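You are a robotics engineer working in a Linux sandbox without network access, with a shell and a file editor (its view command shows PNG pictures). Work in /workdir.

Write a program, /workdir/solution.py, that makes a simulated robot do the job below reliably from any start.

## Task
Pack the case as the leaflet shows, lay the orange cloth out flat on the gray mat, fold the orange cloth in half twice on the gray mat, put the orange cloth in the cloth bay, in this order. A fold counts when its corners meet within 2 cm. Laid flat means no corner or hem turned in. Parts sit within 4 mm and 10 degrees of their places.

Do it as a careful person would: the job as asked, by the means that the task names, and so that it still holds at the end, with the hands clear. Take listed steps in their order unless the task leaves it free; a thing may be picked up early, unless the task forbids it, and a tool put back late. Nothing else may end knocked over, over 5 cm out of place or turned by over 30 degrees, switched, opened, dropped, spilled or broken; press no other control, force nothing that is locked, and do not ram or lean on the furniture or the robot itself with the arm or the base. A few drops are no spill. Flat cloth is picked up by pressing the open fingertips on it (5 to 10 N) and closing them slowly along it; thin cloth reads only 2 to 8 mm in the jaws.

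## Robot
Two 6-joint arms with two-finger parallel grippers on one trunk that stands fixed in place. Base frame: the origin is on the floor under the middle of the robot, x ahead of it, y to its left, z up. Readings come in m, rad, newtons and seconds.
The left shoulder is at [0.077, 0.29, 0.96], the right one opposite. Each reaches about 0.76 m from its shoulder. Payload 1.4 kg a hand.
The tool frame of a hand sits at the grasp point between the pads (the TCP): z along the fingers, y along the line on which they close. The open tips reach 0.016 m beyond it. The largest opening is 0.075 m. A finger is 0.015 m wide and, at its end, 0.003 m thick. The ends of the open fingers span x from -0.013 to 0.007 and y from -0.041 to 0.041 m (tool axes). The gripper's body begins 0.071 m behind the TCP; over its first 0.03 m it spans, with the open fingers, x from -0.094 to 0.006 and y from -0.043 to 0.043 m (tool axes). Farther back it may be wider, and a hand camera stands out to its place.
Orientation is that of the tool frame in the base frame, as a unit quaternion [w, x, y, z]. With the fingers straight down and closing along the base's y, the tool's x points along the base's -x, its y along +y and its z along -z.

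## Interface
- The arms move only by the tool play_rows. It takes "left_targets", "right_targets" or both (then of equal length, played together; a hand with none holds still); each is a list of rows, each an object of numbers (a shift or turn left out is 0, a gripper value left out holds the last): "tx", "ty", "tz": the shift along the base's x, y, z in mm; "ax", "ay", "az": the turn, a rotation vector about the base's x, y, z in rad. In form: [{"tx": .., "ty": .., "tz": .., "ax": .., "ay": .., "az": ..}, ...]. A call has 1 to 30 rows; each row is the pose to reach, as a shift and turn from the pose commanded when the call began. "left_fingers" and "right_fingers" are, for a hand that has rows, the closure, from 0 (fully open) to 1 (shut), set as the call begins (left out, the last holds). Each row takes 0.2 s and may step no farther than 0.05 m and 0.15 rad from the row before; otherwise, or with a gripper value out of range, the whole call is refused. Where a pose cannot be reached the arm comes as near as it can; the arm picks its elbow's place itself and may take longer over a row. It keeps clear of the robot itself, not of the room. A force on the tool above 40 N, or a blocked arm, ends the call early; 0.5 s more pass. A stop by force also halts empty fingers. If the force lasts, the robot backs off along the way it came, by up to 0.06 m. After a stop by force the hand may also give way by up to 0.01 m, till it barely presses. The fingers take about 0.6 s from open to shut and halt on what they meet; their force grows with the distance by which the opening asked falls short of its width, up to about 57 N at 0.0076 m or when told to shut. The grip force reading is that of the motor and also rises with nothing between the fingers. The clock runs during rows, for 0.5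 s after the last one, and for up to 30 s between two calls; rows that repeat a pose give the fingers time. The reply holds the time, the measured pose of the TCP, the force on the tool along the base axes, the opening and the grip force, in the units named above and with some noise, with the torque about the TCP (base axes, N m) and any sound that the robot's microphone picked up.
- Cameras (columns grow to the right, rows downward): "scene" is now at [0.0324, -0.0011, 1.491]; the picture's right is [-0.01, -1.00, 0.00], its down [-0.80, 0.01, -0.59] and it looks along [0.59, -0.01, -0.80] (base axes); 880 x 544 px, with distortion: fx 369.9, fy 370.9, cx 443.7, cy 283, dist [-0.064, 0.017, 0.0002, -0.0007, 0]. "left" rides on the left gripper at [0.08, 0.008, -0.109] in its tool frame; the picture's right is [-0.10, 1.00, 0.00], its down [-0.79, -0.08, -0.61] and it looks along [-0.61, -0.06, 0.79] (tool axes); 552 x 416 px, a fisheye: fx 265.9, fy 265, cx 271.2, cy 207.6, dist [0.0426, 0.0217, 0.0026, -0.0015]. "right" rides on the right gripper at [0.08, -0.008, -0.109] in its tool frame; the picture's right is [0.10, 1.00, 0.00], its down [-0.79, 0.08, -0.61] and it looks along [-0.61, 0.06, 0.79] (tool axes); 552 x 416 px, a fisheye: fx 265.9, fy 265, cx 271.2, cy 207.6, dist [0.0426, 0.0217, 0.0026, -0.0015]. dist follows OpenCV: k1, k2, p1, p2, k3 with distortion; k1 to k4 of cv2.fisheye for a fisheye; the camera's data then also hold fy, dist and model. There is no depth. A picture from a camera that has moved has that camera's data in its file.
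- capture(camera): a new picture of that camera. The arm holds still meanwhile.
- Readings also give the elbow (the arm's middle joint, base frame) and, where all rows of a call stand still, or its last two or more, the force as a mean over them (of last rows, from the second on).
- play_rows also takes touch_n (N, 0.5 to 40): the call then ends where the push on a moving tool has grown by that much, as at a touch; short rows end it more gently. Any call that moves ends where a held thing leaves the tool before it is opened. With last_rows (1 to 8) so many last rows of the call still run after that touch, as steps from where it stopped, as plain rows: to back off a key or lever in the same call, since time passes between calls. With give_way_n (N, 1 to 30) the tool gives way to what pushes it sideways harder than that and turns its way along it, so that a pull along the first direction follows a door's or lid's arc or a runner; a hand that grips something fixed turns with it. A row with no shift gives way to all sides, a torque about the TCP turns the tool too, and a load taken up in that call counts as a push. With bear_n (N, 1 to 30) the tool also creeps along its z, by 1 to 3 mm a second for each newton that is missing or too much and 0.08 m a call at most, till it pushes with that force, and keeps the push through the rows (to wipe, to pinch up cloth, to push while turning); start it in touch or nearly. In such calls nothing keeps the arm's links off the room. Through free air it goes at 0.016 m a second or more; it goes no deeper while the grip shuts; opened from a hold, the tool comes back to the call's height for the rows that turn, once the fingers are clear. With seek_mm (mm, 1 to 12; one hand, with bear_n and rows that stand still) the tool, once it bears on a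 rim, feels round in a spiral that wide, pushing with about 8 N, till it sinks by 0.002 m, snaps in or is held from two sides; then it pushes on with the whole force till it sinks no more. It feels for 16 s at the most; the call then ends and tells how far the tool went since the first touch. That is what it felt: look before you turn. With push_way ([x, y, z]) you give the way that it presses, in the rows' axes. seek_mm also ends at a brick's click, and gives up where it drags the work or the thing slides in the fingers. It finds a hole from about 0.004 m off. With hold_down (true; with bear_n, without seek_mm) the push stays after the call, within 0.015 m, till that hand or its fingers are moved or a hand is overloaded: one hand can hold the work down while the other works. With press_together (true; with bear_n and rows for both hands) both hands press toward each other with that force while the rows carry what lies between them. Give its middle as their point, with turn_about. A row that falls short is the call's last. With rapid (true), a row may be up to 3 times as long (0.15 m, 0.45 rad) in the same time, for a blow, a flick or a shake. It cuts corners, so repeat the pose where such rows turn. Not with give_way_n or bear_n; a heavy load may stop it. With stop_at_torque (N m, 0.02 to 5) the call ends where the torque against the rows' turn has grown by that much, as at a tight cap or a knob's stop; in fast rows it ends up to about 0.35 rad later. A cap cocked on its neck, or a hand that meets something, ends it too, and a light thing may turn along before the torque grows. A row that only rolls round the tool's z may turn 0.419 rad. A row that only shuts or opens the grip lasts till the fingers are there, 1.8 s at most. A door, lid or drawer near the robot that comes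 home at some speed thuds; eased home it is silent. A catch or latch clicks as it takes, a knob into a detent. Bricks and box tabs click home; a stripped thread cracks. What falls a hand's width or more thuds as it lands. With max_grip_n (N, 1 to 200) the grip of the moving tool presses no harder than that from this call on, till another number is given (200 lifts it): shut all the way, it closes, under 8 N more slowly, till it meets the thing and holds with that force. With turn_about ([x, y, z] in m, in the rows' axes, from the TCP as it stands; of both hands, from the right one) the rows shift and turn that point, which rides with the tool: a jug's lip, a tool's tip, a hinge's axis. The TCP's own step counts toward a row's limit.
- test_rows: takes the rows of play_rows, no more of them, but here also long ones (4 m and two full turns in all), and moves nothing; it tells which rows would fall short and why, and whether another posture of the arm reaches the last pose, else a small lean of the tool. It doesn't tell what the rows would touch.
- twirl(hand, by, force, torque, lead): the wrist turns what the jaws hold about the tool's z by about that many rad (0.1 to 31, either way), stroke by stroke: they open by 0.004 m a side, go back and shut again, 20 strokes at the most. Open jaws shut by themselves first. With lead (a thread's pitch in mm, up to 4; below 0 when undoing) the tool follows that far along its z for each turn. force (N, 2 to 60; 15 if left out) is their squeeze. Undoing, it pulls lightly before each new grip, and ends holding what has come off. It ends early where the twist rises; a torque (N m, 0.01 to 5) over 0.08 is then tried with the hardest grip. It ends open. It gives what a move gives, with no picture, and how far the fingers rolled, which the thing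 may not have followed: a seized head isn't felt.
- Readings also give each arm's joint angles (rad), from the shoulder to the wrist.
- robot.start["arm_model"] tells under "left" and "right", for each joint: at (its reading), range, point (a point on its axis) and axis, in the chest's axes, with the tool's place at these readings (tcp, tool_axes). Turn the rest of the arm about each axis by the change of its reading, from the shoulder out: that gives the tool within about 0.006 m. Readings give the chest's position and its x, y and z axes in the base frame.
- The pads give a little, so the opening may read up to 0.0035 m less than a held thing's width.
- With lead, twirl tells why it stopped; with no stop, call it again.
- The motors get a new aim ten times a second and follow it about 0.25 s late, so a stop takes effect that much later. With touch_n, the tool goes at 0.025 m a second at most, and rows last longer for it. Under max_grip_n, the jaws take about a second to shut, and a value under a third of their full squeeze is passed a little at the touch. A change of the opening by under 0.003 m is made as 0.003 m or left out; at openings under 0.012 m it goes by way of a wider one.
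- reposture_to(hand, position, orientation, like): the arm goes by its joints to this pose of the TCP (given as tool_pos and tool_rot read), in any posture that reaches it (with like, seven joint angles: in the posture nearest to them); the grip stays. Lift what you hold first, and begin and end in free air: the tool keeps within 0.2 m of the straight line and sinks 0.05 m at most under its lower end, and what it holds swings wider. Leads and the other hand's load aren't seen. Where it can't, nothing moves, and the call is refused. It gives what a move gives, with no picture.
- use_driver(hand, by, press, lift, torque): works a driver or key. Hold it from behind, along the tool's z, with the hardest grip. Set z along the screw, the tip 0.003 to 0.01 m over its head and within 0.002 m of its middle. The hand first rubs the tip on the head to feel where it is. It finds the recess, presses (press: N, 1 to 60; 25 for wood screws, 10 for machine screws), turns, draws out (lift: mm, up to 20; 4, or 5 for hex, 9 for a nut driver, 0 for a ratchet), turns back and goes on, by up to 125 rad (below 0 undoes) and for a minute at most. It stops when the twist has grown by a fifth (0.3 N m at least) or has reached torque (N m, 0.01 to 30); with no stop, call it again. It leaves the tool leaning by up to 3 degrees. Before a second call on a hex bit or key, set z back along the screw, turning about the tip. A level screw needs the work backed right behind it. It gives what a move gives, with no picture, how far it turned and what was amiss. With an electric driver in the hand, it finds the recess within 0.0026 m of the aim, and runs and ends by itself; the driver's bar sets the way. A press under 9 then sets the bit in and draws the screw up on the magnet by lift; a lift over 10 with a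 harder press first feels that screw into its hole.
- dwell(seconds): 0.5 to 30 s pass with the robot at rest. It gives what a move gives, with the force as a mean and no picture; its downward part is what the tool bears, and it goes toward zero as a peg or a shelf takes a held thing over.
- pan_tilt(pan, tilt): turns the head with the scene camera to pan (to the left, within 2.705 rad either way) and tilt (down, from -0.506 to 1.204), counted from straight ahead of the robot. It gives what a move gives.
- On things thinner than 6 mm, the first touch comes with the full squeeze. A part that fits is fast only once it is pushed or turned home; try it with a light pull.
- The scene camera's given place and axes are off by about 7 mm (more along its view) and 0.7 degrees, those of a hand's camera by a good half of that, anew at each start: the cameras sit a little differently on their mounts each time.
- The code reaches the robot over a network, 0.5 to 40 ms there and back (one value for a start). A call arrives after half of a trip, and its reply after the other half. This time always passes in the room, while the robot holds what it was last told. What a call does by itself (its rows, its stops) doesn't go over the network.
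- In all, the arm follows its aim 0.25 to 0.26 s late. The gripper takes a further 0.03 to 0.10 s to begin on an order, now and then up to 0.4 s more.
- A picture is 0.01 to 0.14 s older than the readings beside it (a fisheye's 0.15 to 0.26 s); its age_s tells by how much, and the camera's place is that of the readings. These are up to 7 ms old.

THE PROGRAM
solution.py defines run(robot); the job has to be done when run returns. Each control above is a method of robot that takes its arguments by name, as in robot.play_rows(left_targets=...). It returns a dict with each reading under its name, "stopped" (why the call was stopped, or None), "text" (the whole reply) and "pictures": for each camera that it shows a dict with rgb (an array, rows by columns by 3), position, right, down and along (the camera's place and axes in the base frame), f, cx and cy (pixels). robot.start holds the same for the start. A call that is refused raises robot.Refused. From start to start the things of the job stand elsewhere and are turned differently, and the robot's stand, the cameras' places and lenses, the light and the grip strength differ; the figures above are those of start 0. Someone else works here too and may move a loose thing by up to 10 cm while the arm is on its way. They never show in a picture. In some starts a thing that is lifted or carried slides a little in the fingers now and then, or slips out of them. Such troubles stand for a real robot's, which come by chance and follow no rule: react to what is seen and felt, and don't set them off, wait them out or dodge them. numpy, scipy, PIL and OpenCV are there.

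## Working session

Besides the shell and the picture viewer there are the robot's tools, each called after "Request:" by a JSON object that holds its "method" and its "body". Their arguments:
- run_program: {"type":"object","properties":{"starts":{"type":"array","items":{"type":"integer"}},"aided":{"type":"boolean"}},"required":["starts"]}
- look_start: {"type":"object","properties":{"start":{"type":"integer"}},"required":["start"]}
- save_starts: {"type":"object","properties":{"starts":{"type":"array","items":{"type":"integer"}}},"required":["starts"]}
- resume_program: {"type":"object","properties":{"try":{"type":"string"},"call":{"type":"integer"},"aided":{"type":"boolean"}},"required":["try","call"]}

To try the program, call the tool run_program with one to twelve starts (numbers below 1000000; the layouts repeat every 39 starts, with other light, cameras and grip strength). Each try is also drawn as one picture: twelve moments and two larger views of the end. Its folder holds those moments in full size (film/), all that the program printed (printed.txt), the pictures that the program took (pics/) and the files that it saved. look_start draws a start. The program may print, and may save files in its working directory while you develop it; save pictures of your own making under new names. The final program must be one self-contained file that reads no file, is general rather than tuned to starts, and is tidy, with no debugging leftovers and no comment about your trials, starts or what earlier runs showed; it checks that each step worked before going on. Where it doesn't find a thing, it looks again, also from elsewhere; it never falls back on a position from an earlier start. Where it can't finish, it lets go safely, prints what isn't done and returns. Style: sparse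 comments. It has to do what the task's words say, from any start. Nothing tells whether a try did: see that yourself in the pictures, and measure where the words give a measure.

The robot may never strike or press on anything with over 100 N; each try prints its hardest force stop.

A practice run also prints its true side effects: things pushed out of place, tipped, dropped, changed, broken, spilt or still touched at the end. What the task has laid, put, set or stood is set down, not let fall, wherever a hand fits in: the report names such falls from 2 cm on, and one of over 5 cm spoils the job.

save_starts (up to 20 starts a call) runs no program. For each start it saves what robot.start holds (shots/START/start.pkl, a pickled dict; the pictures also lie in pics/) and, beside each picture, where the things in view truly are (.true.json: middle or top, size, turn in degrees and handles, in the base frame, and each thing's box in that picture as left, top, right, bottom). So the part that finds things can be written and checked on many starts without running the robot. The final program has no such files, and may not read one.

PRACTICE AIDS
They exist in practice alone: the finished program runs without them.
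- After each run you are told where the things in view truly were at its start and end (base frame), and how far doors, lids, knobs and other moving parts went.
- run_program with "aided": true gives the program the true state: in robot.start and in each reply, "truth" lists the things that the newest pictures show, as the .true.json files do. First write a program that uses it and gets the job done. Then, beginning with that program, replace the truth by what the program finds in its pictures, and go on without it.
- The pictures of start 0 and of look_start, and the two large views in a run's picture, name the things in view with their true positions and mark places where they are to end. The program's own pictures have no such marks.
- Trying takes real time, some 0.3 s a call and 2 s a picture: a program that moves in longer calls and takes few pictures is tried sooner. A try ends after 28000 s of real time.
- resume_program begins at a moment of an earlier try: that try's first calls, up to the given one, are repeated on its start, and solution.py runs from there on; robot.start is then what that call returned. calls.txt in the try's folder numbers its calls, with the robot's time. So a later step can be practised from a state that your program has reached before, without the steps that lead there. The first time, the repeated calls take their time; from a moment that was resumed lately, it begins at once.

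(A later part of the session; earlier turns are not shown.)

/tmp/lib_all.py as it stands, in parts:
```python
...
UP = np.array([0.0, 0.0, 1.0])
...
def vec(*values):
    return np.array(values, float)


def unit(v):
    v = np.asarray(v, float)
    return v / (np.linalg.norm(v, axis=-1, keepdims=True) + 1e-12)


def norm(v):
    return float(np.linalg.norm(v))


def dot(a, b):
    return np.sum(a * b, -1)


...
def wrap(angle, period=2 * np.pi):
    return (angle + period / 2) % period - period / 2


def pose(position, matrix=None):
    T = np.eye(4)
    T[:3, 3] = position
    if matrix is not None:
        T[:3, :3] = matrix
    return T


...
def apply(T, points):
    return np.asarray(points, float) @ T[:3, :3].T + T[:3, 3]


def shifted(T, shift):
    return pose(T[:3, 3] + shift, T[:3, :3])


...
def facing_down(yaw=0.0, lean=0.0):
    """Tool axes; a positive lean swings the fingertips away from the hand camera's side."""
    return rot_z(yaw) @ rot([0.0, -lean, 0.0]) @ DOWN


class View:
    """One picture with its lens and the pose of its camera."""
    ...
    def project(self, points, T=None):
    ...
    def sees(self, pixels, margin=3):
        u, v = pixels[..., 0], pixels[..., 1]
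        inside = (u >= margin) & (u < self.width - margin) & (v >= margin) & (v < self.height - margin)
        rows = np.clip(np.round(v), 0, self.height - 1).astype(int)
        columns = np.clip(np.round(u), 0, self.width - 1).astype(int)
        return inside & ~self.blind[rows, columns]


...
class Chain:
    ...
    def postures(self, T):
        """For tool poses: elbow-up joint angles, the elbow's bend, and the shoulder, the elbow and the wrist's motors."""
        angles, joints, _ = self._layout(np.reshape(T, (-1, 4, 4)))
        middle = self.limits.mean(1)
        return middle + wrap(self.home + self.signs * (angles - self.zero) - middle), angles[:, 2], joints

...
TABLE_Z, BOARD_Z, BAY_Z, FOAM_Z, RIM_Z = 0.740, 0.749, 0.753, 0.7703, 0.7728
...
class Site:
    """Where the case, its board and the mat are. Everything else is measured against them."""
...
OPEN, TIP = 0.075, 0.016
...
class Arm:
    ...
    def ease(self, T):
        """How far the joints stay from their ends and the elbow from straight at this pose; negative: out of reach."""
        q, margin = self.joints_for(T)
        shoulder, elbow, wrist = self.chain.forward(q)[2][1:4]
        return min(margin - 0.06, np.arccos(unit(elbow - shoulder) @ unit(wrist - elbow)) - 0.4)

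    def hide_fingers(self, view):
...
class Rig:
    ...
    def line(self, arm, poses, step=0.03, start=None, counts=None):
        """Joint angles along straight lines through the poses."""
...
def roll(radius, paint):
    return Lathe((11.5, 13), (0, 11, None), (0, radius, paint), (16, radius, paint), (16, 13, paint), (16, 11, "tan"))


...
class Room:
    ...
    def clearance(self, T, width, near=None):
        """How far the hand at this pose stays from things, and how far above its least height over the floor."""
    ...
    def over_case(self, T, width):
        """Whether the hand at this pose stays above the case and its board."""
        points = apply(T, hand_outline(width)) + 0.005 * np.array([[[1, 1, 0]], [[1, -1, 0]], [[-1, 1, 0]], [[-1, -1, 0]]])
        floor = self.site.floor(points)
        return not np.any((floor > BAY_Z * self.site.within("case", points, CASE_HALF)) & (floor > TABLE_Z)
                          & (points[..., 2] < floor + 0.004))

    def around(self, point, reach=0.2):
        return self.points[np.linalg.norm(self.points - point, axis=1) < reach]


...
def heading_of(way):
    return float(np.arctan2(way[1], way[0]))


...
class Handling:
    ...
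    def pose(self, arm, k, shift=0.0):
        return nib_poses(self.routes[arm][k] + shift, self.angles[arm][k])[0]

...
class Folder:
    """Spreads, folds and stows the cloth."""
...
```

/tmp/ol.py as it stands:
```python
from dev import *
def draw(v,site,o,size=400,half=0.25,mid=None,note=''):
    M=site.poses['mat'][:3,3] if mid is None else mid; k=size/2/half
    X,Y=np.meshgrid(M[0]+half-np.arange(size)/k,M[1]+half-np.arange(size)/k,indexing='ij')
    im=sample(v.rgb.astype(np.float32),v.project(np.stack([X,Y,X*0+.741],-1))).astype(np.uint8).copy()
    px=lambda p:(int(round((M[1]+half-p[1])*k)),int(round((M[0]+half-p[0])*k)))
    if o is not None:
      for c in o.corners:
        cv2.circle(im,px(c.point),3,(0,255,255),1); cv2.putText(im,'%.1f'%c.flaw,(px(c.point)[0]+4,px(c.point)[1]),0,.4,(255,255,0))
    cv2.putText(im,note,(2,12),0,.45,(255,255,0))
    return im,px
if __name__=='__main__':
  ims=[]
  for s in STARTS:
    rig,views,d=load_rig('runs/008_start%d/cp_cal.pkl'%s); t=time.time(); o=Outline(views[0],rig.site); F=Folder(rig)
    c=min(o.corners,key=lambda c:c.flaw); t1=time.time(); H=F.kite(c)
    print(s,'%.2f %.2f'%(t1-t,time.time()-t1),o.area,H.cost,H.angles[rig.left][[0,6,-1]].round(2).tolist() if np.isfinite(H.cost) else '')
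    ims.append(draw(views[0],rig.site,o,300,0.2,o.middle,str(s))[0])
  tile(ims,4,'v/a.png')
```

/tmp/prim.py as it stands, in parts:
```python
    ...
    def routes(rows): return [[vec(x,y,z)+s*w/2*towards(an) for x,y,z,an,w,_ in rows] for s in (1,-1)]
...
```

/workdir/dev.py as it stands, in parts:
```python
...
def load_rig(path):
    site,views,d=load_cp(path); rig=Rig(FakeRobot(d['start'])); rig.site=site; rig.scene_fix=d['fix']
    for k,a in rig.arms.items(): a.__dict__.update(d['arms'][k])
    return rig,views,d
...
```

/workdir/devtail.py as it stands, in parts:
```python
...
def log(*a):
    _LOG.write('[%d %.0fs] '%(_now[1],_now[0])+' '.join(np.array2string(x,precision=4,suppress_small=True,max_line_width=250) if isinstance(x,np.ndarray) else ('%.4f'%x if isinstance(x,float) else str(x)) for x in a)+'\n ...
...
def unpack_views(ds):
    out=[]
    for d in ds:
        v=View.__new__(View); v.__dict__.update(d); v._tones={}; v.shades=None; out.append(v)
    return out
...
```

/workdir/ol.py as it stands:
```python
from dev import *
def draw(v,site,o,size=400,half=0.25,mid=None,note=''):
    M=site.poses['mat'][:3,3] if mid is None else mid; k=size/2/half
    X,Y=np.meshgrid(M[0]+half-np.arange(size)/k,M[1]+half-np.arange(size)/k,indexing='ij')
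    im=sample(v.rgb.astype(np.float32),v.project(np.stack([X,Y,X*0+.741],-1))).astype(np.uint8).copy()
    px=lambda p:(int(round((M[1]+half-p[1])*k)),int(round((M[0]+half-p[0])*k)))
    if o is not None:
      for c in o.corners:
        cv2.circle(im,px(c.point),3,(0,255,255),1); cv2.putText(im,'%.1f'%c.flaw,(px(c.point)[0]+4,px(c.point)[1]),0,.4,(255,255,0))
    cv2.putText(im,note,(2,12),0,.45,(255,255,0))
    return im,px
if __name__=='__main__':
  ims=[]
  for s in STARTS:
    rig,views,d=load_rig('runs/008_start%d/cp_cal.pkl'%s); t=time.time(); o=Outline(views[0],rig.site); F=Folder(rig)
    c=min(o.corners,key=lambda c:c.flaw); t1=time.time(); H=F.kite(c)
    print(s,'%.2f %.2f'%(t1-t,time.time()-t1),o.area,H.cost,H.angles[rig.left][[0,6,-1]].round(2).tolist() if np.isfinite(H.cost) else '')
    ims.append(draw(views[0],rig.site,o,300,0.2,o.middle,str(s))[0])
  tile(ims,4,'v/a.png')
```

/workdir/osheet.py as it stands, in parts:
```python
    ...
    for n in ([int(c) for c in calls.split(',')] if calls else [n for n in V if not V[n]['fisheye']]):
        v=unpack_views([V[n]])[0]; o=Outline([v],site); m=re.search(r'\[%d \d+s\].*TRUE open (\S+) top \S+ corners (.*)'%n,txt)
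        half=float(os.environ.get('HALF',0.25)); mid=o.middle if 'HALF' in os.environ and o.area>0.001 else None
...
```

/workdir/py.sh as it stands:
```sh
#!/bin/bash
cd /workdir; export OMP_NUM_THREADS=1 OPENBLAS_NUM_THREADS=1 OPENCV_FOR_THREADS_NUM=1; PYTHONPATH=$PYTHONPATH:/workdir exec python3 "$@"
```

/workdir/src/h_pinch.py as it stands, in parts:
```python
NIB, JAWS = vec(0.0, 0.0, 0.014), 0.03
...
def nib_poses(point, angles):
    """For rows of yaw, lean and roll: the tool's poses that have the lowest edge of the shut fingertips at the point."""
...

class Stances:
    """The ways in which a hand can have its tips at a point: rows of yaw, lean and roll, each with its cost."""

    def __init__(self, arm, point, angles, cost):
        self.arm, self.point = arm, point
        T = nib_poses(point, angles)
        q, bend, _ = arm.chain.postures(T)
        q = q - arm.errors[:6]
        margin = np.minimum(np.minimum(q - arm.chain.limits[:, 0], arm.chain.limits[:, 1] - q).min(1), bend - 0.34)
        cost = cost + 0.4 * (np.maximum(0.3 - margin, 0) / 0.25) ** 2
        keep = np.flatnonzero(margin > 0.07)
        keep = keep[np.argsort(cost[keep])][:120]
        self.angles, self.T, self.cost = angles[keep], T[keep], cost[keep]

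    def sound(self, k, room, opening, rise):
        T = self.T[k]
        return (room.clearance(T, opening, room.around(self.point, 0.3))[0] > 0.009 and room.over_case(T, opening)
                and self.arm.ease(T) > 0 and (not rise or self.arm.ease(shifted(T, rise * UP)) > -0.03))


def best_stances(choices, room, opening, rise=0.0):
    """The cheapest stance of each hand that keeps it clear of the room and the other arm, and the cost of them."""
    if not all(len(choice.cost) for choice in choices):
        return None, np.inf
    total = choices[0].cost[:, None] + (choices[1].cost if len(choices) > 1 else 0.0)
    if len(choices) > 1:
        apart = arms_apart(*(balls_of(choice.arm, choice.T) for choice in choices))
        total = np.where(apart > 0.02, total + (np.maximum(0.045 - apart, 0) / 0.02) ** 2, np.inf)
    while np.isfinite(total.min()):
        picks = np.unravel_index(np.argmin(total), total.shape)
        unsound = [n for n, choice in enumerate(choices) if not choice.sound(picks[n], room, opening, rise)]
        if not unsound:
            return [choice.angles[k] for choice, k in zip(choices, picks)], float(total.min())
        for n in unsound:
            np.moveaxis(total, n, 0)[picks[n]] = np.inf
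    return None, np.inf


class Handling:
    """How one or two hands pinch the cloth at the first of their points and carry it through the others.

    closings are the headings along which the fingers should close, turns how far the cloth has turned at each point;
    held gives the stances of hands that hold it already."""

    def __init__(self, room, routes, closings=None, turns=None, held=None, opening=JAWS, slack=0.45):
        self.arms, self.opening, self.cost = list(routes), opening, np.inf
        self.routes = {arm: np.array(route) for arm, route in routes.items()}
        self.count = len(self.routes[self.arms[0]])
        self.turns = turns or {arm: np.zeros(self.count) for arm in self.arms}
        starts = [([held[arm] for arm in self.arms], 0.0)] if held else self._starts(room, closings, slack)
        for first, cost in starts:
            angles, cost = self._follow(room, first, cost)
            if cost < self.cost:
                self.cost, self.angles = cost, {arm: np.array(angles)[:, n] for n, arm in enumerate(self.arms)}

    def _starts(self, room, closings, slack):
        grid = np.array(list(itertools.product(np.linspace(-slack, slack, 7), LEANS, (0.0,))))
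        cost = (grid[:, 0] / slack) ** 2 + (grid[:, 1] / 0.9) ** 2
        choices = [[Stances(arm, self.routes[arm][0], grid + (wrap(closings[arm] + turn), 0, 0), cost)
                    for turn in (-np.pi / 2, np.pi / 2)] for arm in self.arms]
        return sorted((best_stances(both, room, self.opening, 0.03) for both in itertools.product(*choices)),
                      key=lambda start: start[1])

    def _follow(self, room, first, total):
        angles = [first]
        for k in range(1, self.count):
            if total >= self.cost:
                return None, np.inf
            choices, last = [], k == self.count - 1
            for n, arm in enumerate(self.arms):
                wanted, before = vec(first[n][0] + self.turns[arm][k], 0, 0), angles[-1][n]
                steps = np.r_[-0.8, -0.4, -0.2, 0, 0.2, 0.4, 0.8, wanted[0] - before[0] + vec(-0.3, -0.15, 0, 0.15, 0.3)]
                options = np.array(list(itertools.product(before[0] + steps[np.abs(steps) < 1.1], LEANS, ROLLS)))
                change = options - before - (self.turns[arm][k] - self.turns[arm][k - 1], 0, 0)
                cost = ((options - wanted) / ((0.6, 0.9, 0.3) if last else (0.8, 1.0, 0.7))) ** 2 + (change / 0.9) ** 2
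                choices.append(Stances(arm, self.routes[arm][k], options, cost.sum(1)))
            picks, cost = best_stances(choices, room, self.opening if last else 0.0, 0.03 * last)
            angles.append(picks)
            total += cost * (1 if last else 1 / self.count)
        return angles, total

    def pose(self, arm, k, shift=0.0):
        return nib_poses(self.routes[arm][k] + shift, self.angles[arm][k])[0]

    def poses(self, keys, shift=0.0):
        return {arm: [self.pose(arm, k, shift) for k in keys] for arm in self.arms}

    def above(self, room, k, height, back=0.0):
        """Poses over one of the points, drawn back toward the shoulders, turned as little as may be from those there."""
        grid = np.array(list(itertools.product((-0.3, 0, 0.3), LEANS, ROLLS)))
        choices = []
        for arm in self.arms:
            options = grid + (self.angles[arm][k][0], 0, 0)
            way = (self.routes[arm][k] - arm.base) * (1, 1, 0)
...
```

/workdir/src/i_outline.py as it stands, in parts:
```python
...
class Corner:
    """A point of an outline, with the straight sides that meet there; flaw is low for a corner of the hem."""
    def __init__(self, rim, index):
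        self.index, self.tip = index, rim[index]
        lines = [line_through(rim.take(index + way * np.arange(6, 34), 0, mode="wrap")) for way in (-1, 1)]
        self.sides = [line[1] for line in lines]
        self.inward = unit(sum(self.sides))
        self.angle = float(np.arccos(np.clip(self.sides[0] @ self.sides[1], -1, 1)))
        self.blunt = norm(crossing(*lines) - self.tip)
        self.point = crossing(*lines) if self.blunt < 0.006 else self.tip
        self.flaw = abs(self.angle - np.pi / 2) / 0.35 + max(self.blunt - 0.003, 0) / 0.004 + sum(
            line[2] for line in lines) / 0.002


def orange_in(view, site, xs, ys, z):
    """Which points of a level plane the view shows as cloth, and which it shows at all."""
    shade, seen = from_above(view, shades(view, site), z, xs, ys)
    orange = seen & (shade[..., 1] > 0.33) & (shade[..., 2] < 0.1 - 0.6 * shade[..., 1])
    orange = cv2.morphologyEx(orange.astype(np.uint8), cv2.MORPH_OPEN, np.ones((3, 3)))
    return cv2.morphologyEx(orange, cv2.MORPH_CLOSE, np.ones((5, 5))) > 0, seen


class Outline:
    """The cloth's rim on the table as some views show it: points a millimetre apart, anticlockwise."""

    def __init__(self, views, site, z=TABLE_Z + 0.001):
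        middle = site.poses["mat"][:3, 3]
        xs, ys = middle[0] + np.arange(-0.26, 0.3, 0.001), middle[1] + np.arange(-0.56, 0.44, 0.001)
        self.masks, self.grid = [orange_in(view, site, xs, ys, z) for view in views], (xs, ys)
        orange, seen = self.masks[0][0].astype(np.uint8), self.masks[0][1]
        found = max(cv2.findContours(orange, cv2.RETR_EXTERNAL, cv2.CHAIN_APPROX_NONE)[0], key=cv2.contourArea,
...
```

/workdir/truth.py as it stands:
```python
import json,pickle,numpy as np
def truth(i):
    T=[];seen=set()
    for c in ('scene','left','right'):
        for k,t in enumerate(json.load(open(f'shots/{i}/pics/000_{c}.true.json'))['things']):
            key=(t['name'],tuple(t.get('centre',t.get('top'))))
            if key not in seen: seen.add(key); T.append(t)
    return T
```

View /workdir/v/a.png

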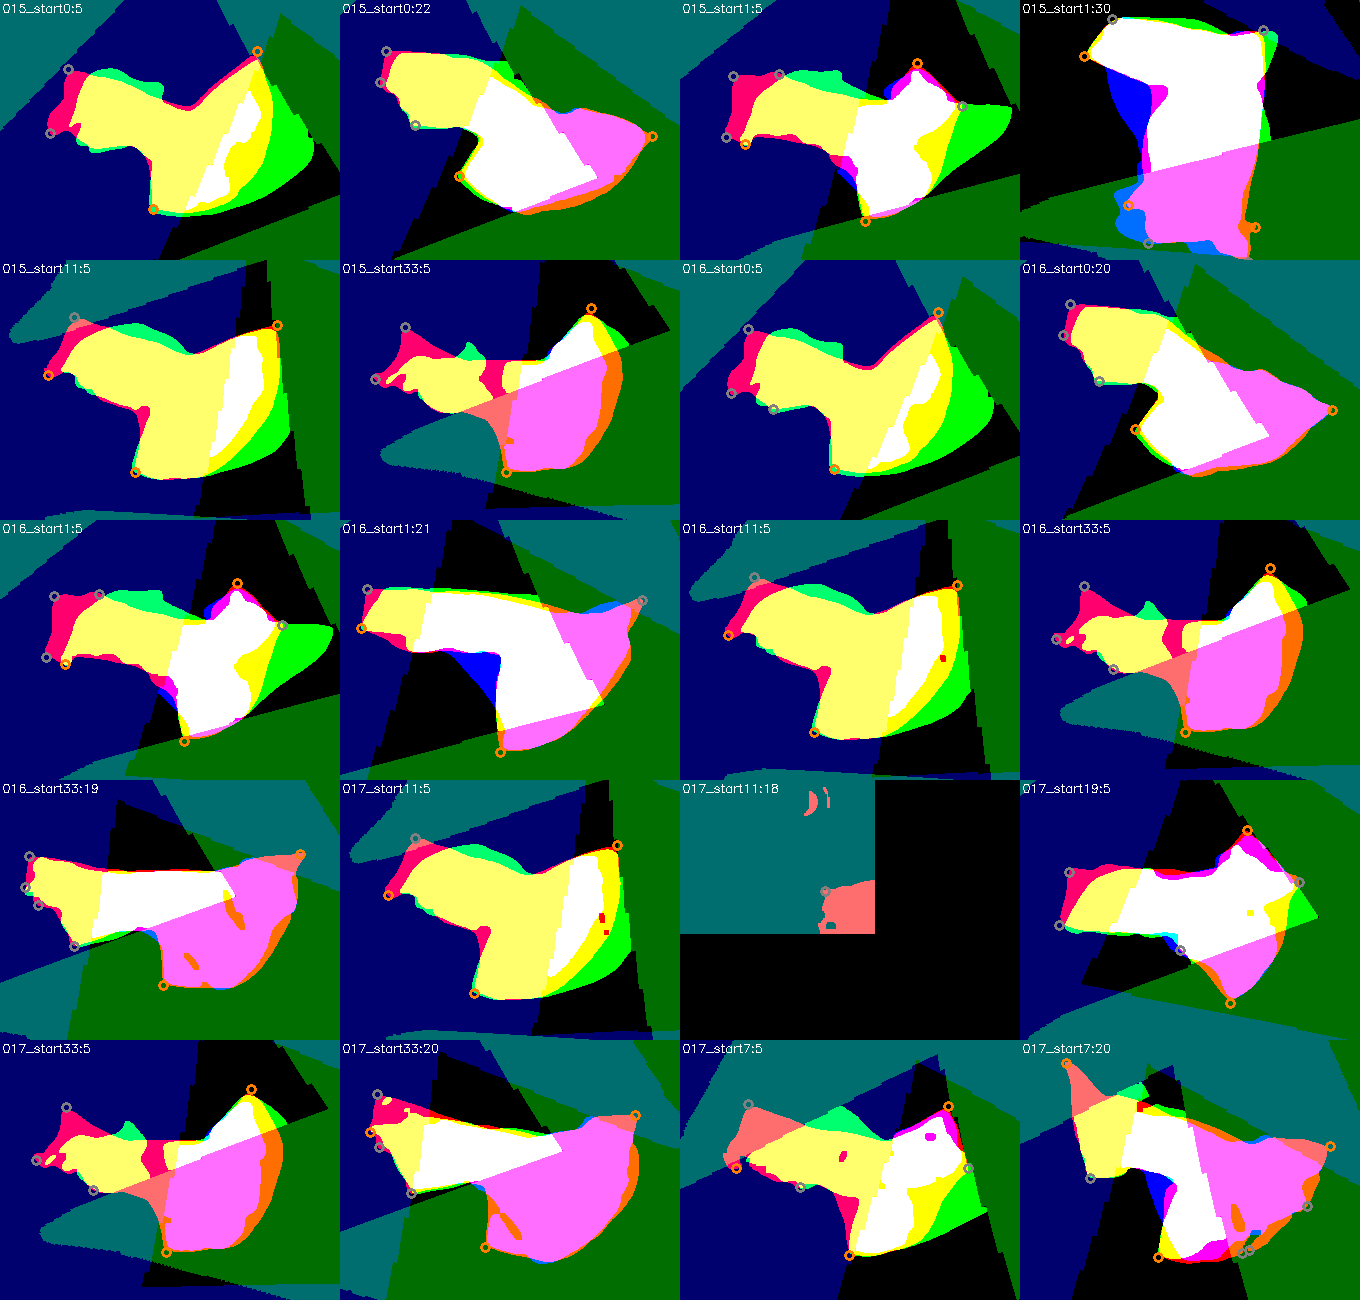

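```bash
cd /workdir && cat > /tmp/sb.py <<'E'
from dev import *
for s in (0,7,19,33,8):
    rig,views,d=load_rig('runs/008_start%d/cp_cal.pkl'%s); F=Folder(rig); print(s,F.mat)
    X,Y=np.mgrid[-.17:.15:.01,-.18:.24:.01]; P=np.stack([X,Y,0*X],-1)+F.mat
    for x,dy,z,lean in ((0.28,.35,.94,.1),(0.28,.35,.98,.5),(0.3,.33,1.0,.6),(0.3,.33,1.0,.75)):
        out=[]
        for arm in (rig.left,rig.right):
            post=vec(x,F.mat[1]+0.02+dy*arm.side,z); b=heading_of(post-arm.base)
            T=pose(post,facing_down(np.clip(heading_of(F.mat-post),b-1.7,b+1.7),lean))
            v=View(d['start']['pictures'][arm.name]); v.T=T@arm.mount; v.opening=OPEN; arm.hide_fingers(v)
            out.append((round(v.sees(v.project(P)).mean(),2),round(arm.ease(T),2)))
        print('  ',x,dy,z,lean,np.array(out).tolist())
E
./py.sh /tmp/sb.py; grep -E "area|TRUE" runs/017_start7/log.txt | tail -4 | cut -c1-220; grep -E "TRUE" runs/024_start7/log.txt | tail -12 | cut -c1-150; sed -n '/^class Site/,$p' src/b_edges.py | grep -n "def \|return" | head -30
```

```text
0 [0.4489 0.1387 0.74  ]
   0.28 0.35 0.94 0.1 [[0.5, 0.32], [0.47, 0.37]]
   0.28 0.35 0.98 0.5 [[0.94, 0.01], [0.93, 0.48]]
   0.3 0.33 1.0 0.6 [[1.0, -0.12], [1.0, 0.52]]
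   0.3 0.33 1.0 0.75 [[1.0, -0.21], [1.0, 0.64]]
7 [0.3993 0.0427 0.74  ]
   0.28 0.35 0.94 0.1 [[0.57, 0.26], [0.42, 0.34]]
   0.28 0.35 0.98 0.5 [[0.97, -0.04], [0.93, 0.24]]
   0.3 0.33 1.0 0.6 [[1.0, -0.15], [1.0, 0.23]]
   0.3 0.33 1.0 0.75 [[1.0, -0.24], [1.0, 0.22]]
19 [0.4438 0.1358 0.74  ]
   0.28 0.35 0.94 0.1 [[0.49, 0.29], [0.53, 0.42]]
   0.28 0.35 0.98 0.5 [[0.94, -0.01], [0.94, 0.54]]
   0.3 0.33 1.0 0.6 [[1.0, -0.14], [1.0, 0.57]]
   0.3 0.33 1.0 0.75 [[1.0, -0.23], [1.0, 0.69]]
33 [0.3556 0.1343 0.74  ]
   0.28 0.35 0.94 0.1 [[0.5, 0.32], [0.43, 0.3]]
   0.28 0.35 0.98 0.5 [[0.94, 0.01], [0.96, 0.33]]
   0.3 0.33 1.0 0.6 [[1.0, -0.13], [1.0, 0.32]]
   0.3 0.33 1.0 0.75 [[1.0, -0.23], [1.0, 0.39]]
8 [0.3452 0.1889 0.74  ]
   0.28 0.35 0.94 0.1 [[0.55, 0.23], [0.49, 0.37]]
   0.28 0.35 0.98 0.5 [[0.91, -0.06], [0.98, 0.48]]
   0.3 0.33 1.0 0.6 [[1.0, -0.19], [1.0, 0.48]]
   0.3 0.33 1.0 0.75 [[0.99, -0.28], [1.0, 0.58]]
[77 150s]  TRUE open 0.9300 top 0.7500 corners [[120, 167, 1], [102, -95, 1], [-149, -104, 1], [-142, 157, 1]]
[79 150s] area 0.0653 [([-148, -106], 74, 1.4), ([102, -92], 98, 0.7), ([116, 168], 81, 0.7), ([-142, 155], 91, 0.3)] sides [0.2622 0.2626 0.2512 0.2611] [0.3818 0.3508]
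[89 166s]  TRUE open 0.9800 top 0.7450 corners [[118, 160, 1], [114, -104, 1], [-149, -99, 1], [-148, 168, 1]]
[91 166s] area 0.0688 [([-147, -101], 84, 0.6), ([114, -103], 88, 0.5), ([115, 160], 87, 0.3), ([-149, 166], 88, 0.5)] sides [0.2661 0.264  0.263  0.267 ] [0.372  0.3777]
[115 197s]  TRUE open 0.5000 top 0.7540 corners [[-150, 167, 14], [-161, -95, 12], [-172, -91, 1], [-162, 172, 2]]
[129 210s] pinched TRUE open 0.4600 top 0.7550 corners [[-151, 161, 14], [-148, -98, 14], [-150, -98, 2], [-162, 166, 2]]
[132 215s] arrived TRUE open 0.2500 top 0.7690 corners [[-160, 167, 12], [-149, 114, 29], [-144, 106, 13], [-161, 171, 2]]
[135 216s] opened TRUE open 0.2500 top 0.7760 corners [[-160, 165, 12], [-153, 113, 36], [-145, 106, 26], [-161, 170, 1]]
[138 218s] swept TRUE open 0.2500 top 0.7670 corners [[-161, 166, 10], [-162, 173, 11], [-154, 165, 25], [-161, 169, 2]]
[142 224s]  TRUE open 0.2500 top 0.7670 corners [[-161, 166, 10], [-162, 173, 11], [-154, 164, 24], [-161, 169, 2]]
[157 238s] pinched TRUE open 0.2100 top 0.7720 corners [[-166, 171, 11], [-168, 175, 11], [-166, 161, 22], [-167, 175, 2]]
[160 244s] top TRUE open 0.0800 top 0.9120 corners [[3, -247, 52], [3, -245, 52], [0, -228, 71], [8, -264, 38]]
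[163 247s] arrived TRUE open 0.2200 top 0.7860 corners [[-7, -267, 19], [-2, -261, 22], [-4, -274, 34], [-4, -275, 14]]
[167 250s] opened TRUE open 0.2400 top 0.7770 corners [[-8, -268, 19], [-3, -261, 21], [-4, -274, 34], [-5, -280, 14]]
[170 252s] up TRUE open 0.2400 top 0.7770 corners [[-7, -268, 20], [-3, -261, 22], [-5, -274, 34], [-5, -280, 14]]
[173 255s] end TRUE open 0.2400 top 0.7770 corners [[-7, -268, 20], [-3, -261, 22], [-5, -274, 34], [-5, -280, 14]]
4:    def __init__(self, view):
10:    def adjust(self, views, reaches=(3, 2), doubt=spread(0.012, 0.015)):
11:        """Fits the fixtures' places and the views' poses to one another; returns how well each fixture shows."""
30:        return shares
32:    def own_edges(self, name, view):
35:            return edges
38:        return edges[~self.within("case", points, CASE_HALF + 0.006) & ~self.within("case", sight, CASE_HALF + 0.003)]
40:    def within(self, name, points, half):
41:        return (np.abs(apply(inverse(self.poses[name]), points)[..., :2]) < half).all(-1)
43:    def on_table(self, points, margin=0.0):
45:        return (np.abs(own - TABLE) < TABLE_HALF - margin).all(-1)
47:    def locate(self, view, pivot, cov, reaches=(4, 3, 2), search=False):
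52:        def edges_of(moved, _):
53:            return placed(edges, moved)
59:        return fit
61:    def floor(self, points):
67:        return np.where((np.abs(own - BAY) < BAY_HALF).all(-1), BAY_Z, z)
```

```bash
cd /workdir && sed -i 's/for x,dy,z,lean in .*:/for x,dy,z,lean in ((0.36,.33,.98,.5),(0.4,.33,.98,.5),(0.4,.32,.98,.55),(0.44,.32,.98,.5)):/' /tmp/sb.py && ./py.sh /tmp/sb.py; sed -n '/^def shades/,/^$/p' src/e_find.py; sed -n '/^def from_above/,/^$/p' src/b_edges.py; sed -n '/    def floor/,$p' src/b_edges.py
```

```text
0 [0.4489 0.1387 0.74  ]
   0.36 0.33 0.98 0.5 [[0.96, -0.02], [0.96, 0.45]]
   0.4 0.33 0.98 0.5 [[0.96, -0.08], [0.97, 0.34]]
   0.4 0.32 0.98 0.55 [[0.99, -0.09], [0.99, 0.39]]
   0.44 0.32 0.98 0.5 [[0.96, -0.16], [0.98, 0.21]]
7 [0.3993 0.0427 0.74  ]
   0.36 0.33 0.98 0.5 [[0.98, -0.06], [0.97, 0.23]]
   0.4 0.33 0.98 0.5 [[0.96, -0.11], [0.97, 0.14]]
   0.4 0.32 0.98 0.55 [[0.99, -0.13], [0.99, 0.15]]
   0.44 0.32 0.98 0.5 [[0.96, -0.18], [0.95, 0.02]]
19 [0.4438 0.1358 0.74  ]
   0.36 0.33 0.98 0.5 [[0.96, -0.06], [0.97, 0.5]]
   0.4 0.33 0.98 0.5 [[0.95, -0.12], [0.99, 0.4]]
   0.4 0.32 0.98 0.55 [[0.98, -0.14], [0.99, 0.44]]
   0.44 0.32 0.98 0.5 [[0.96, -0.23], [0.98, 0.26]]
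33 [0.3556 0.1343 0.74  ]
   0.36 0.33 0.98 0.5 [[0.95, -0.02], [0.96, 0.21]]
   0.4 0.33 0.98 0.5 [[0.95, -0.07], [0.95, 0.08]]
   0.4 0.32 0.98 0.55 [[0.98, -0.09], [0.97, 0.09]]
   0.44 0.32 0.98 0.5 [[0.96, -0.14], [0.94, -0.11]]
8 [0.3452 0.1889 0.74  ]
   0.36 0.33 0.98 0.5 [[0.94, -0.14], [0.95, 0.33]]
   0.4 0.33 0.98 0.5 [[0.94, -0.25], [0.94, 0.18]]
   0.4 0.32 0.98 0.55 [[0.98, -0.25], [0.96, 0.2]]
   0.44 0.32 0.98 0.5 [[0.95, -1.06], [0.94, -0.02]]
def shades(view, site):
    """The picture in the measures of PAINTS, balanced on the fixtures; how likely it is bare ground; and the room."""
    if view.shades is None:
        log = np.log(cv2.GaussianBlur(view.rgb.astype(np.float32), (0, 0), 0.8) + 8)
        image = np.dstack([log.mean(2), log[..., 0] - log[..., 1], log[..., 2] - log[..., 1]])
        pixels = np.dstack(np.meshgrid(np.arange(1.5, view.width, 4), np.arange(1.5, view.height, 4)))
        points, rim = view.on_plane(pixels, TABLE_Z), view.on_plane(pixels, RIM_Z)
        beyond = ~site.on_table(points)
        ground = np.select([site.within("case", rim, CASE_HALF) | site.within("case", points, CASE_HALF),
                            site.within("board", points, BOARD_HALF), site.within("mat", points, MAT_HALF)], [3, 1, 2])
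        known = view.sees(pixels) & ~beyond & (apply(inverse(site.poses["case"]), points)[..., 0] < 0.18)
        cast = sample(image, pixels[known]) - np.array([PAINTS[name][:3] for name in GROUNDS])[ground[known]]
        if np.any(cast[:, 1] < 0.35):
            image -= np.median(cast[cast[:, 1] < 0.35], 0)

def from_above(view, image, z, xs, ys):
    """The image redrawn on a level plane, and which of those points the view sees."""
    X, Y = np.meshgrid(xs, ys, indexing="ij")
    pixels = view.project(np.stack([X, Y, np.full_like(X, z)], -1))
    return sample(image, pixels), view.sees(pixels)

    def floor(self, points):
        """Height of what lies under these points."""
        z = np.where(self.within("board", points, BOARD_HALF), BOARD_Z, TABLE_Z)
        z = np.where(self.within("case", points, CASE_HALF), RIM_Z, z)
        own = apply(inverse(self.poses["case"]), points)[..., :2]
        z = np.where((np.abs(own - FOAM) < FOAM_HALF).all(-1), FOAM_Z, z)
        return np.where((np.abs(own - BAY) < BAY_HALF).all(-1), BAY_Z, z)
```

```bash
cd /workdir && cp -r src /tmp/src_bak_1530 && python3 - <<'E'
import re
p='src/h_pinch.py'; s=open(p).read()
old=s[s.index('class Stances:'):s.index('def best_stances')]
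new='''class Stances:
    """The ways in which a hand can have its tips at a point and slide on: rows of yaw, lean and roll, each with a cost."""

    def __init__(self, arm, point, angles, cost, slide=None):
        self.arm, self.point, self.slides = arm, point, [np.zeros(3)] + ([] if slide is None else [slide])
        margin = np.min([self._margins(nib_poses(point + slide, angles)) for slide in self.slides], 0)
        cost = cost + 0.4 * (np.maximum(0.3 - margin, 0) / 0.25) ** 2
        keep = np.flatnonzero(margin > 0.07)
        keep = keep[np.argsort(cost[keep])][:120]
        self.angles, self.T, self.cost = angles[keep], nib_poses(point, angles)[keep], cost[keep]

    def _margins(self, T):
        q, bend, _ = self.arm.chain.postures(T)
        q, limits = q - self.arm.errors[:6], self.arm.chain.limits
        return np.minimum(np.minimum(q - limits[:, 0], limits[:, 1] - q).min(1), bend - 0.34)

    def sound(self, k, room, opening, rise):
        near, poses = room.around(self.point, 0.3), [shifted(self.T[k], slide) for slide in self.slides]
        return (all(room.clearance(T, opening, near)[0] > 0.009 and room.over_case(T, opening) and self.arm.ease(T) > 0
                    for T in poses) and (not rise or self.arm.ease(shifted(poses[-1], rise * UP)) > -0.03))


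'''
s=s.replace(old,new)
s=s.replace('''    held gives the stances of hands that hold it already."""

    def __init__(self, room, routes, closings=None, turns=None, held=None, opening=JAWS, slack=0.45):
        self.arms, self.opening, self.cost = list(routes), opening, np.inf
''','''    held gives the stances of hands that hold it already, slides how far they go on from the last point."""

    def __init__(self, room, routes, closings=None, turns=None, held=None, slides=None, opening=JAWS, slack=0.45):
        self.arms, self.opening, self.slides, self.cost = list(routes), opening, slides or {}, np.inf
''')
s=s.replace('''        choices = [[Stances(arm, self.routes[arm][0], grid + (wrap(closings[arm] + turn), 0, 0), cost)
                    for turn in (-np.pi / 2, np.pi / 2)] for arm in self.arms]''','''        slides = self.slides if self.count == 1 else {}
        choices = [[Stances(arm, self.routes[arm][0], grid + (wrap(closings[arm] + turn), 0, 0), cost, slides.get(arm))
                    for turn in (-np.pi / 2, np.pi / 2)] for arm in self.arms]''')
s=s.replace("choices.append(Stances(arm, self.routes[arm][k], options, cost.sum(1)))","choices.append(Stances(arm, self.routes[arm][k], options, cost.sum(1), self.slides.get(arm) if last else None))")
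s=s.replace('''        return angles, total

''','''        return angles, total

    def dip(self, arm, way, roll):
        """Rolls the hand at its first point, so that the finger on this side is the lower one."""
        self.angles[arm][0, 2] += roll
        across = self.pose(arm, 0)[:3, 1]
        if across[2] * (across @ way) > 0:
            self.angles[arm][0, 2] -= 2 * roll

    def shift(self, shifts):
        for arm, shift in shifts.items():
            self.routes[arm] = self.routes[arm] + shift

''')
open(p,'w').write(s)

p='src/i_outline.py'; s=open(p).read()
old=s[s.index('class Outline:'):]
new='''def polygon_area(points):
    return float(np.sum(np.cross(points, np.roll(points, -1, 0))[:, 2]) / 2)


class Outline:
    """The cloth's rim on a level plane, as the first of some views shows it: points a millimetre apart, anticlockwise."""

    def __init__(self, views, site, z=TABLE_Z):
        middle = site.poses["mat"][:3, 3]
        self.xs, self.ys = middle[0] + np.arange(-0.26, 0.3, 0.001), middle[1] + np.arange(-0.56, 0.44, 0.001)
        self.site, self.z = site, z
        self.orange, seen = orange_in(views[0], site, self.xs, self.ys, z + 0.001)
        found = max(cv2.findContours(self.orange.astype(np.uint8), cv2.RETR_EXTERNAL, cv2.CHAIN_APPROX_NONE)[0],
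                    key=cv2.contourArea, default=np.zeros((1, 1, 2), np.int32))
        self.area, self.corners = cv2.contourArea(found) * 1e-6, []
        if self.area < 0.002:
            return
        cells = found[:, 0, ::-1]
        rim = np.c_[self.xs[cells[:, 0]], self.ys[cells[:, 1]], np.full(len(cells), z)]
        rim = ndimage.gaussian_filter1d(rim, 1.0, 0, mode="wrap")
        rim = np.vstack([rim, rim[:1]])[::1 if polygon_area(rim) > 0 else -1]
        along = np.r_[0, np.cumsum(np.linalg.norm(np.diff(rim, axis=0), axis=1))]
        self.rim = np.column_stack([np.interp(np.arange(0, along[-1], 0.001), along, rim[:, k]) for k in range(3)])
        self.middle = self.rim.mean(0)
        back, on = (unit(np.roll(self.rim, way * 16, 0) - self.rim) for way in (1, -1))
        sharp = np.where(np.cross(on, back)[:, 2] > 0, dot(back, on), -1)
        peaks = (sharp == ndimage.maximum_filter1d(sharp, 25, mode="wrap")) & (sharp > -0.8)
        free = ndimage.minimum_filter(seen, 9, mode="constant")[self._cells(self.rim)]
        self.corners = [Corner(self.rim, index)
                        for index in np.flatnonzero(peaks & ndimage.minimum_filter1d(free, 41, mode="wrap"))]
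        for corner in self.corners:
            corner.raised = max([self.mismatch(view, corner.tip, 0.014) for view in views[1:]], default=0.0)

    def _cells(self, points):
        cells = np.round((points[..., :2] - (self.xs[0], self.ys[0])) / 0.001).astype(int)
        return np.clip(cells[..., 0], 0, len(self.xs) - 1), np.clip(cells[..., 1], 0, len(self.ys) - 1)

    def mismatch(self, view, point, reach):
        """The share of the plane near a point in which another view differs: there the cloth is raised, or has moved."""
        steps = np.arange(-reach, reach + 0.0005, 0.001)
        orange, seen = orange_in(view, self.site, point[0] + steps, point[1] + steps, self.z + 0.001)
        near = np.dstack(np.meshgrid(steps, steps, indexing="ij"))
        seen &= np.linalg.norm(near, axis=2) < reach
        return float(np.mean((orange != self.orange[self._cells(near + point[:2])])[seen])) if seen.mean() > 0.4 else 0.0

    def along(self, first, second):
        """How far it is along the rim from one corner on to another."""
        return (second.index - first.index) % len(self.rim) / 1000

    def quad(self):
        """The four corners that span the most, anticlockwise from the near right one; None unless they span the whole."""
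        corners = max(itertools.combinations(self.corners, 4), default=None,
                      key=lambda four: polygon_area(np.array([corner.point for corner in four])))
        if corners is None or abs(polygon_area(np.array([corner.point for corner in corners])) / self.area - 1) > 0.12:
            return None
        first = int(np.argmin([corner.point[0] + corner.point[1] for corner in corners]))
        return corners[first:] + corners[:first]


def sides_of(quad):
    """The lengths of the right, far, left and near sides."""
    return np.array([norm(quad[k - 3].point - quad[k].point) for k in range(4)])
'''
s=s.replace(old,new)
s=s.replace("self.index, self.tip = index, rim[index]","self.index, self.tip, self.raised = index, rim[index], 0.0")
s=s.replace('''            line[2] for line in lines) / 0.002
''','''            line[2] for line in lines) / 0.002

    @property
    def doubt(self):
        return min(self.flaw, 6.0) + max(self.raised - 0.1, 0) / 0.05
''')
open(p,'w').write(s)
E
cat > /tmp/feat.py <<'E'
from ol import *
import re,ast
for run in sorted(glob.glob('runs/01[67]_start*')):
    V=pickle.load(open(run+'/views.pkl','rb')); site=Site.__new__(Site); site.__dict__.update(V.pop('site')); txt=open(run+'/log.txt').read()
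    for n in [n for n in V if not V[n]['fisheye'] and n+1 in V and n+2 in V][:3]:
        m=re.search(r'\[%d \d+s\].*TRUE open (\S+) top \S+ corners (.*)'%n,txt)
        if not m: continue
        vs=unpack_views([V[n],V[n+1],V[n+2]]); t=time.time(); o=Outline(vs,site); t=time.time()-t; own=apply(site.poses['mat'],np.array(ast.literal_eval(m[2]))/1000+(0,0,TABLE_Z))
        print(run[5:],n,m[1][:4],'%.1fs'%t,' '.join('%s(%.1f %.2f)'%(d.argmin() if (d:=np.linalg.norm((own-c.point)[:,:2],axis=1)).min()<0.01 else 'x',c.flaw,c.raised) for c in o.corners),(sides_of(q)*1000).astype(int) if (q:=o.quad()) else '')
E
./py.sh /tmp/feat.py
```

```text
016_start0 5 0.29 0.3s 2(1.8 0.00) x(1.5 0.42) x(3.4 0.34) x(2.5 0.16) 3(0.9 0.20) [187 190  66 127]
016_start0 20 0.34 0.3s 2(1.3 0.02) x(0.8 0.32) x(2.9 0.21) x(2.5 0.06) 3(0.8 0.15) 
016_start0 43 0.86 0.2s 2(0.8 0.05) 1(0.9 0.00) 0(2.1 0.09) 3(0.7 0.00) [246 257 216 246]
016_start1 5 0.27 0.3s x(1.4 0.39) 2(0.6 0.22) x(4.0 0.31) x(1.1 0.38) x(1.8 0.34) 0(4.9 0.14) 3(0.6 0.20) [151 230  61 162]
016_start1 21 0.34 0.2s x(4.0 0.00) x(0.5 0.33) 0(1.1 0.10) 3(0.8 0.15) [208 274  38 186]
016_start1 43 0.84 0.2s 3(3.1 0.04) 2(0.3 0.00) x(2.5 0.34) x(2.0 0.41) 0(2.7 0.00) [240 268 211 239]
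016_start11 5 0.31 0.4s 2(1.2 0.37) x(1.2 0.00) 0(3.8 0.31) 3(1.0 0.10) 
016_start11 29 0.79 0.3s 2(1.2 0.05) 1(0.5 0.00) x(1.4 0.00) 3(3.4 0.15) [250 208 224 242]
016_start11 49 0.87 0.3s 1(1.7 0.11) 0(0.2 0.00) x(0.6 0.00) 2(0.7 0.09) [249 264 227 238]
016_start33 5 0.30 0.2s 2(1.6 0.27) x(2.1 0.31) x(5.1 0.26) x(5.4 0.05) 3(0.8 0.17) [183 186  60 159]
016_start33 19 0.35 0.2s 2(1.6 0.00) x(0.4 0.15) x(3.2 0.16) x(10.5 0.16) x(0.9 0.09) 3(0.7 0.07) [271 101  97 189]
016_start33 35 0.34 0.2s 2(3.6 0.00) x(0.4 0.20) x(8.4 0.17) x(1.0 0.06) 3(1.6 0.30) [179 262 101 109]
017_start11 5 0.31 0.2s 2(1.2 0.36) x(1.6 0.00) 0(3.9 0.31) 3(0.7 0.15) 
017_start11 18 0.29 0.2s x(1.3 0.00) 
017_start11 21 0.29 0.3s x(1.1 0.00) 
017_start19 5 0.29 0.3s x(1.8 0.15) 2(0.4 0.42) x(1.5 0.34) x(1.0 0.25) x(27.6 0.24) 3(0.4 0.10) [138  74 211 188]
017_start19 32 0.86 0.3s 0(0.5 0.25) x(0.4 0.00) x(0.5 0.26) 1(0.8 0.00) [237 266 222 259]
017_start19 52 0.84 0.3s 0(2.4 0.02) x(0.2 0.00) x(0.7 0.23) 1(0.4 0.00) [228 269 229 257]
017_start33 5 0.30 0.3s 2(1.5 0.26) x(1.8 0.30) x(4.7 0.28) x(4.8 0.04) 3(0.8 0.13) [183 185  60 158]
017_start33 20 0.38 0.2s 2(1.0 0.00) x(0.6 0.25) 0(3.2 0.18) x(8.2 0.18) x(1.1 0.08) 3(0.7 0.05) 
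017_start33 46 0.84 0.3s x(0.4 0.05) 1(0.9 0.00) x(0.9 0.26) 3(3.0 0.09) [216 260 230 257]
017_start7 5 0.27 0.3s x(2.0 0.45) 2(0.8 0.40) x(0.4 0.00) 0(5.1 0.20) x(43.6 0.14) 3(1.0 0.06) [ 64 200 181 147]
017_start7 20 0.35 0.3s x(4.9 0.43) x(5.8 0.38) x(6.3 0.14) 2(1.4 0.00) 0(4.3 0.00) x(1.4 0.03) 3(0.5 0.38) [131 276 214  91]
017_start7 45 0.88 0.3s 2(0.4 0.00) x(1.9 0.19) 0(0.5 0.00) 3(0.6 0.06) [271 175 255 261]
```

```bash
cd /workdir && python3 - <<'E'
p='src/i_outline.py'; s=open(p).read()
s=s.replace('''        for corner in self.corners:
            corner.raised = max([self.mismatch(view, corner.tip, 0.014) for view in views[1:]], default=0.0)
''','''
    def compare(self, others):
        """Notes how far each corner lies from its like in the other outlines; that grows with its height."""
        for corner in self.corners:
            corner.parallax = min([min([norm(corner.tip - like.tip) for like in other.corners
                                        if like.inward @ corner.inward > 0.6] + [0.025])
                                   for other in others if other.free[self._cells(corner.tip)]], default=0.012)
''')
s=s.replace('''        free = ndimage.minimum_filter(seen, 9, mode="constant")[self._cells(self.rim)]
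        self.corners = [Corner(self.rim, index)
                        for index in np.flatnonzero(peaks & ndimage.minimum_filter1d(free, 41, mode="wrap"))]
''','''        self.corners = [Corner(self.rim, index) for index in np.flatnonzero(peaks & self.free[self._cells(self.rim)])]
''')
s=s.replace('''        self.orange, seen = orange_in(views[0], site, self.xs, self.ys, z + 0.001)
''','''        self.orange, seen = orange_in(view, site, self.xs, self.ys, z + 0.001)
        self.free = ndimage.minimum_filter(seen, 25, mode="constant")
''')
s=s.replace("def __init__(self, views, site, z=TABLE_Z):","def __init__(self, view, site, z=TABLE_Z):").replace("as the first of some views shows it","as a view shows it")
s=s.replace("self.index, self.tip, self.raised = index","self.index, self.tip, self.parallax = index").replace("max(self.raised - 0.1, 0) / 0.05","max(self.parallax - 0.007, 0) / 0.005")
open(p,'w').write(s)
E
sed -i 's/o=Outline(vs,site);/o=Outline(vs[0],site); o.compare([Outline(v,site) for v in vs[1:]]);/; s/c.raised/c.parallax*1000/; s/%.1f %.2f/%.1f %d/' /tmp/feat.py; sed -i 's/Outline(\[v\],site)/Outline(v,site)/' osheet.py; ./py.sh /tmp/feat.py
```

```text
016_start0 5 0.29 0.6s 2(1.8 12) x(1.5 12) x(3.4 22) x(2.5 5) 3(0.9 5) [187 190  66 127]
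016_start0 20 0.34 0.5s 2(1.3 2) x(0.8 13) x(2.9 6) x(2.5 3) 3(0.8 3) 
016_start0 43 0.86 0.5s 2(0.8 4) 1(0.9 12) 0(2.1 3) 3(0.7 12) [246 257 216 246]
016_start1 5 0.27 0.5s x(1.4 7) 2(0.6 5) x(4.0 25) x(1.1 25) x(1.8 21) 0(4.9 1) 3(0.6 7) [151 230  61 162]
016_start1 21 0.34 0.5s x(4.0 12) x(0.5 16) 0(1.1 2) 3(0.8 2) [208 274  38 186]
016_start1 43 0.84 0.5s 3(3.1 12) 2(0.3 12) x(2.5 5) x(2.0 16) 0(2.7 12) [240 268 211 239]
016_start11 5 0.31 0.5s 2(1.2 20) x(1.2 12) 0(3.8 14) 3(1.0 3) 
016_start11 29 0.79 0.5s 2(1.2 4) 1(0.5 12) x(1.4 12) 3(3.4 4) [250 208 224 242]
016_start11 49 0.87 0.5s 1(1.7 11) 0(0.2 12) x(0.6 12) 2(0.7 8) [249 264 227 238]
016_start33 5 0.30 0.5s 2(1.6 9) x(2.1 25) x(5.1 25) x(5.4 12) 3(0.8 12) [183 186  60 159]
016_start33 19 0.35 0.5s 2(1.6 12) x(0.4 7) x(3.2 3) x(10.5 18) x(0.9 12) 3(0.7 3) [271 101  97 189]
016_start33 35 0.34 0.5s 2(3.6 12) x(0.4 6) x(8.4 18) x(1.0 12) 3(1.6 17) [179 262 101 109]
017_start11 5 0.31 0.5s 2(1.2 21) x(1.6 12) 0(3.9 13) 3(0.7 4) 
017_start11 18 0.29 0.4s x(1.3 12) 
017_start11 21 0.29 0.5s x(1.1 12) 
017_start19 5 0.29 0.5s x(1.8 7) 2(0.4 4) x(1.5 25) x(1.0 9) x(27.6 25) 3(0.4 3) [138  74 211 188]
017_start19 32 0.86 0.5s 0(0.5 6) x(0.4 12) x(0.5 13) 1(0.8 12) [237 266 222 259]
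017_start19 52 0.84 0.5s 0(2.4 0) x(0.2 12) x(0.7 20) 1(0.4 12) [228 269 229 257]
017_start33 5 0.30 0.5s 2(1.5 9) x(1.8 25) x(4.7 25) x(4.8 12) 3(0.8 12) [183 185  60 158]
017_start33 20 0.38 0.5s 2(1.0 12) x(0.6 25) 0(3.2 2) x(8.2 21) x(1.1 12) 3(0.7 2) 
017_start33 46 0.84 0.5s x(0.4 0) 1(0.9 12) x(0.9 11) 3(3.0 12) [216 260 230 257]
017_start7 5 0.27 0.5s x(2.0 11) 2(0.8 3) x(0.4 12) 0(5.1 12) x(43.6 25) 3(1.0 1) [ 64 200 181 147]
017_start7 20 0.35 0.5s x(4.9 24) x(5.8 25) x(6.3 1) 2(1.4 12) 0(4.3 12) x(1.4 2) 3(0.5 0) [131 276 214  91]
017_start7 45 0.88 0.4s 2(0.4 12) x(1.9 10) 0(0.5 12) 3(0.6 1) [271 175 255 261]
```

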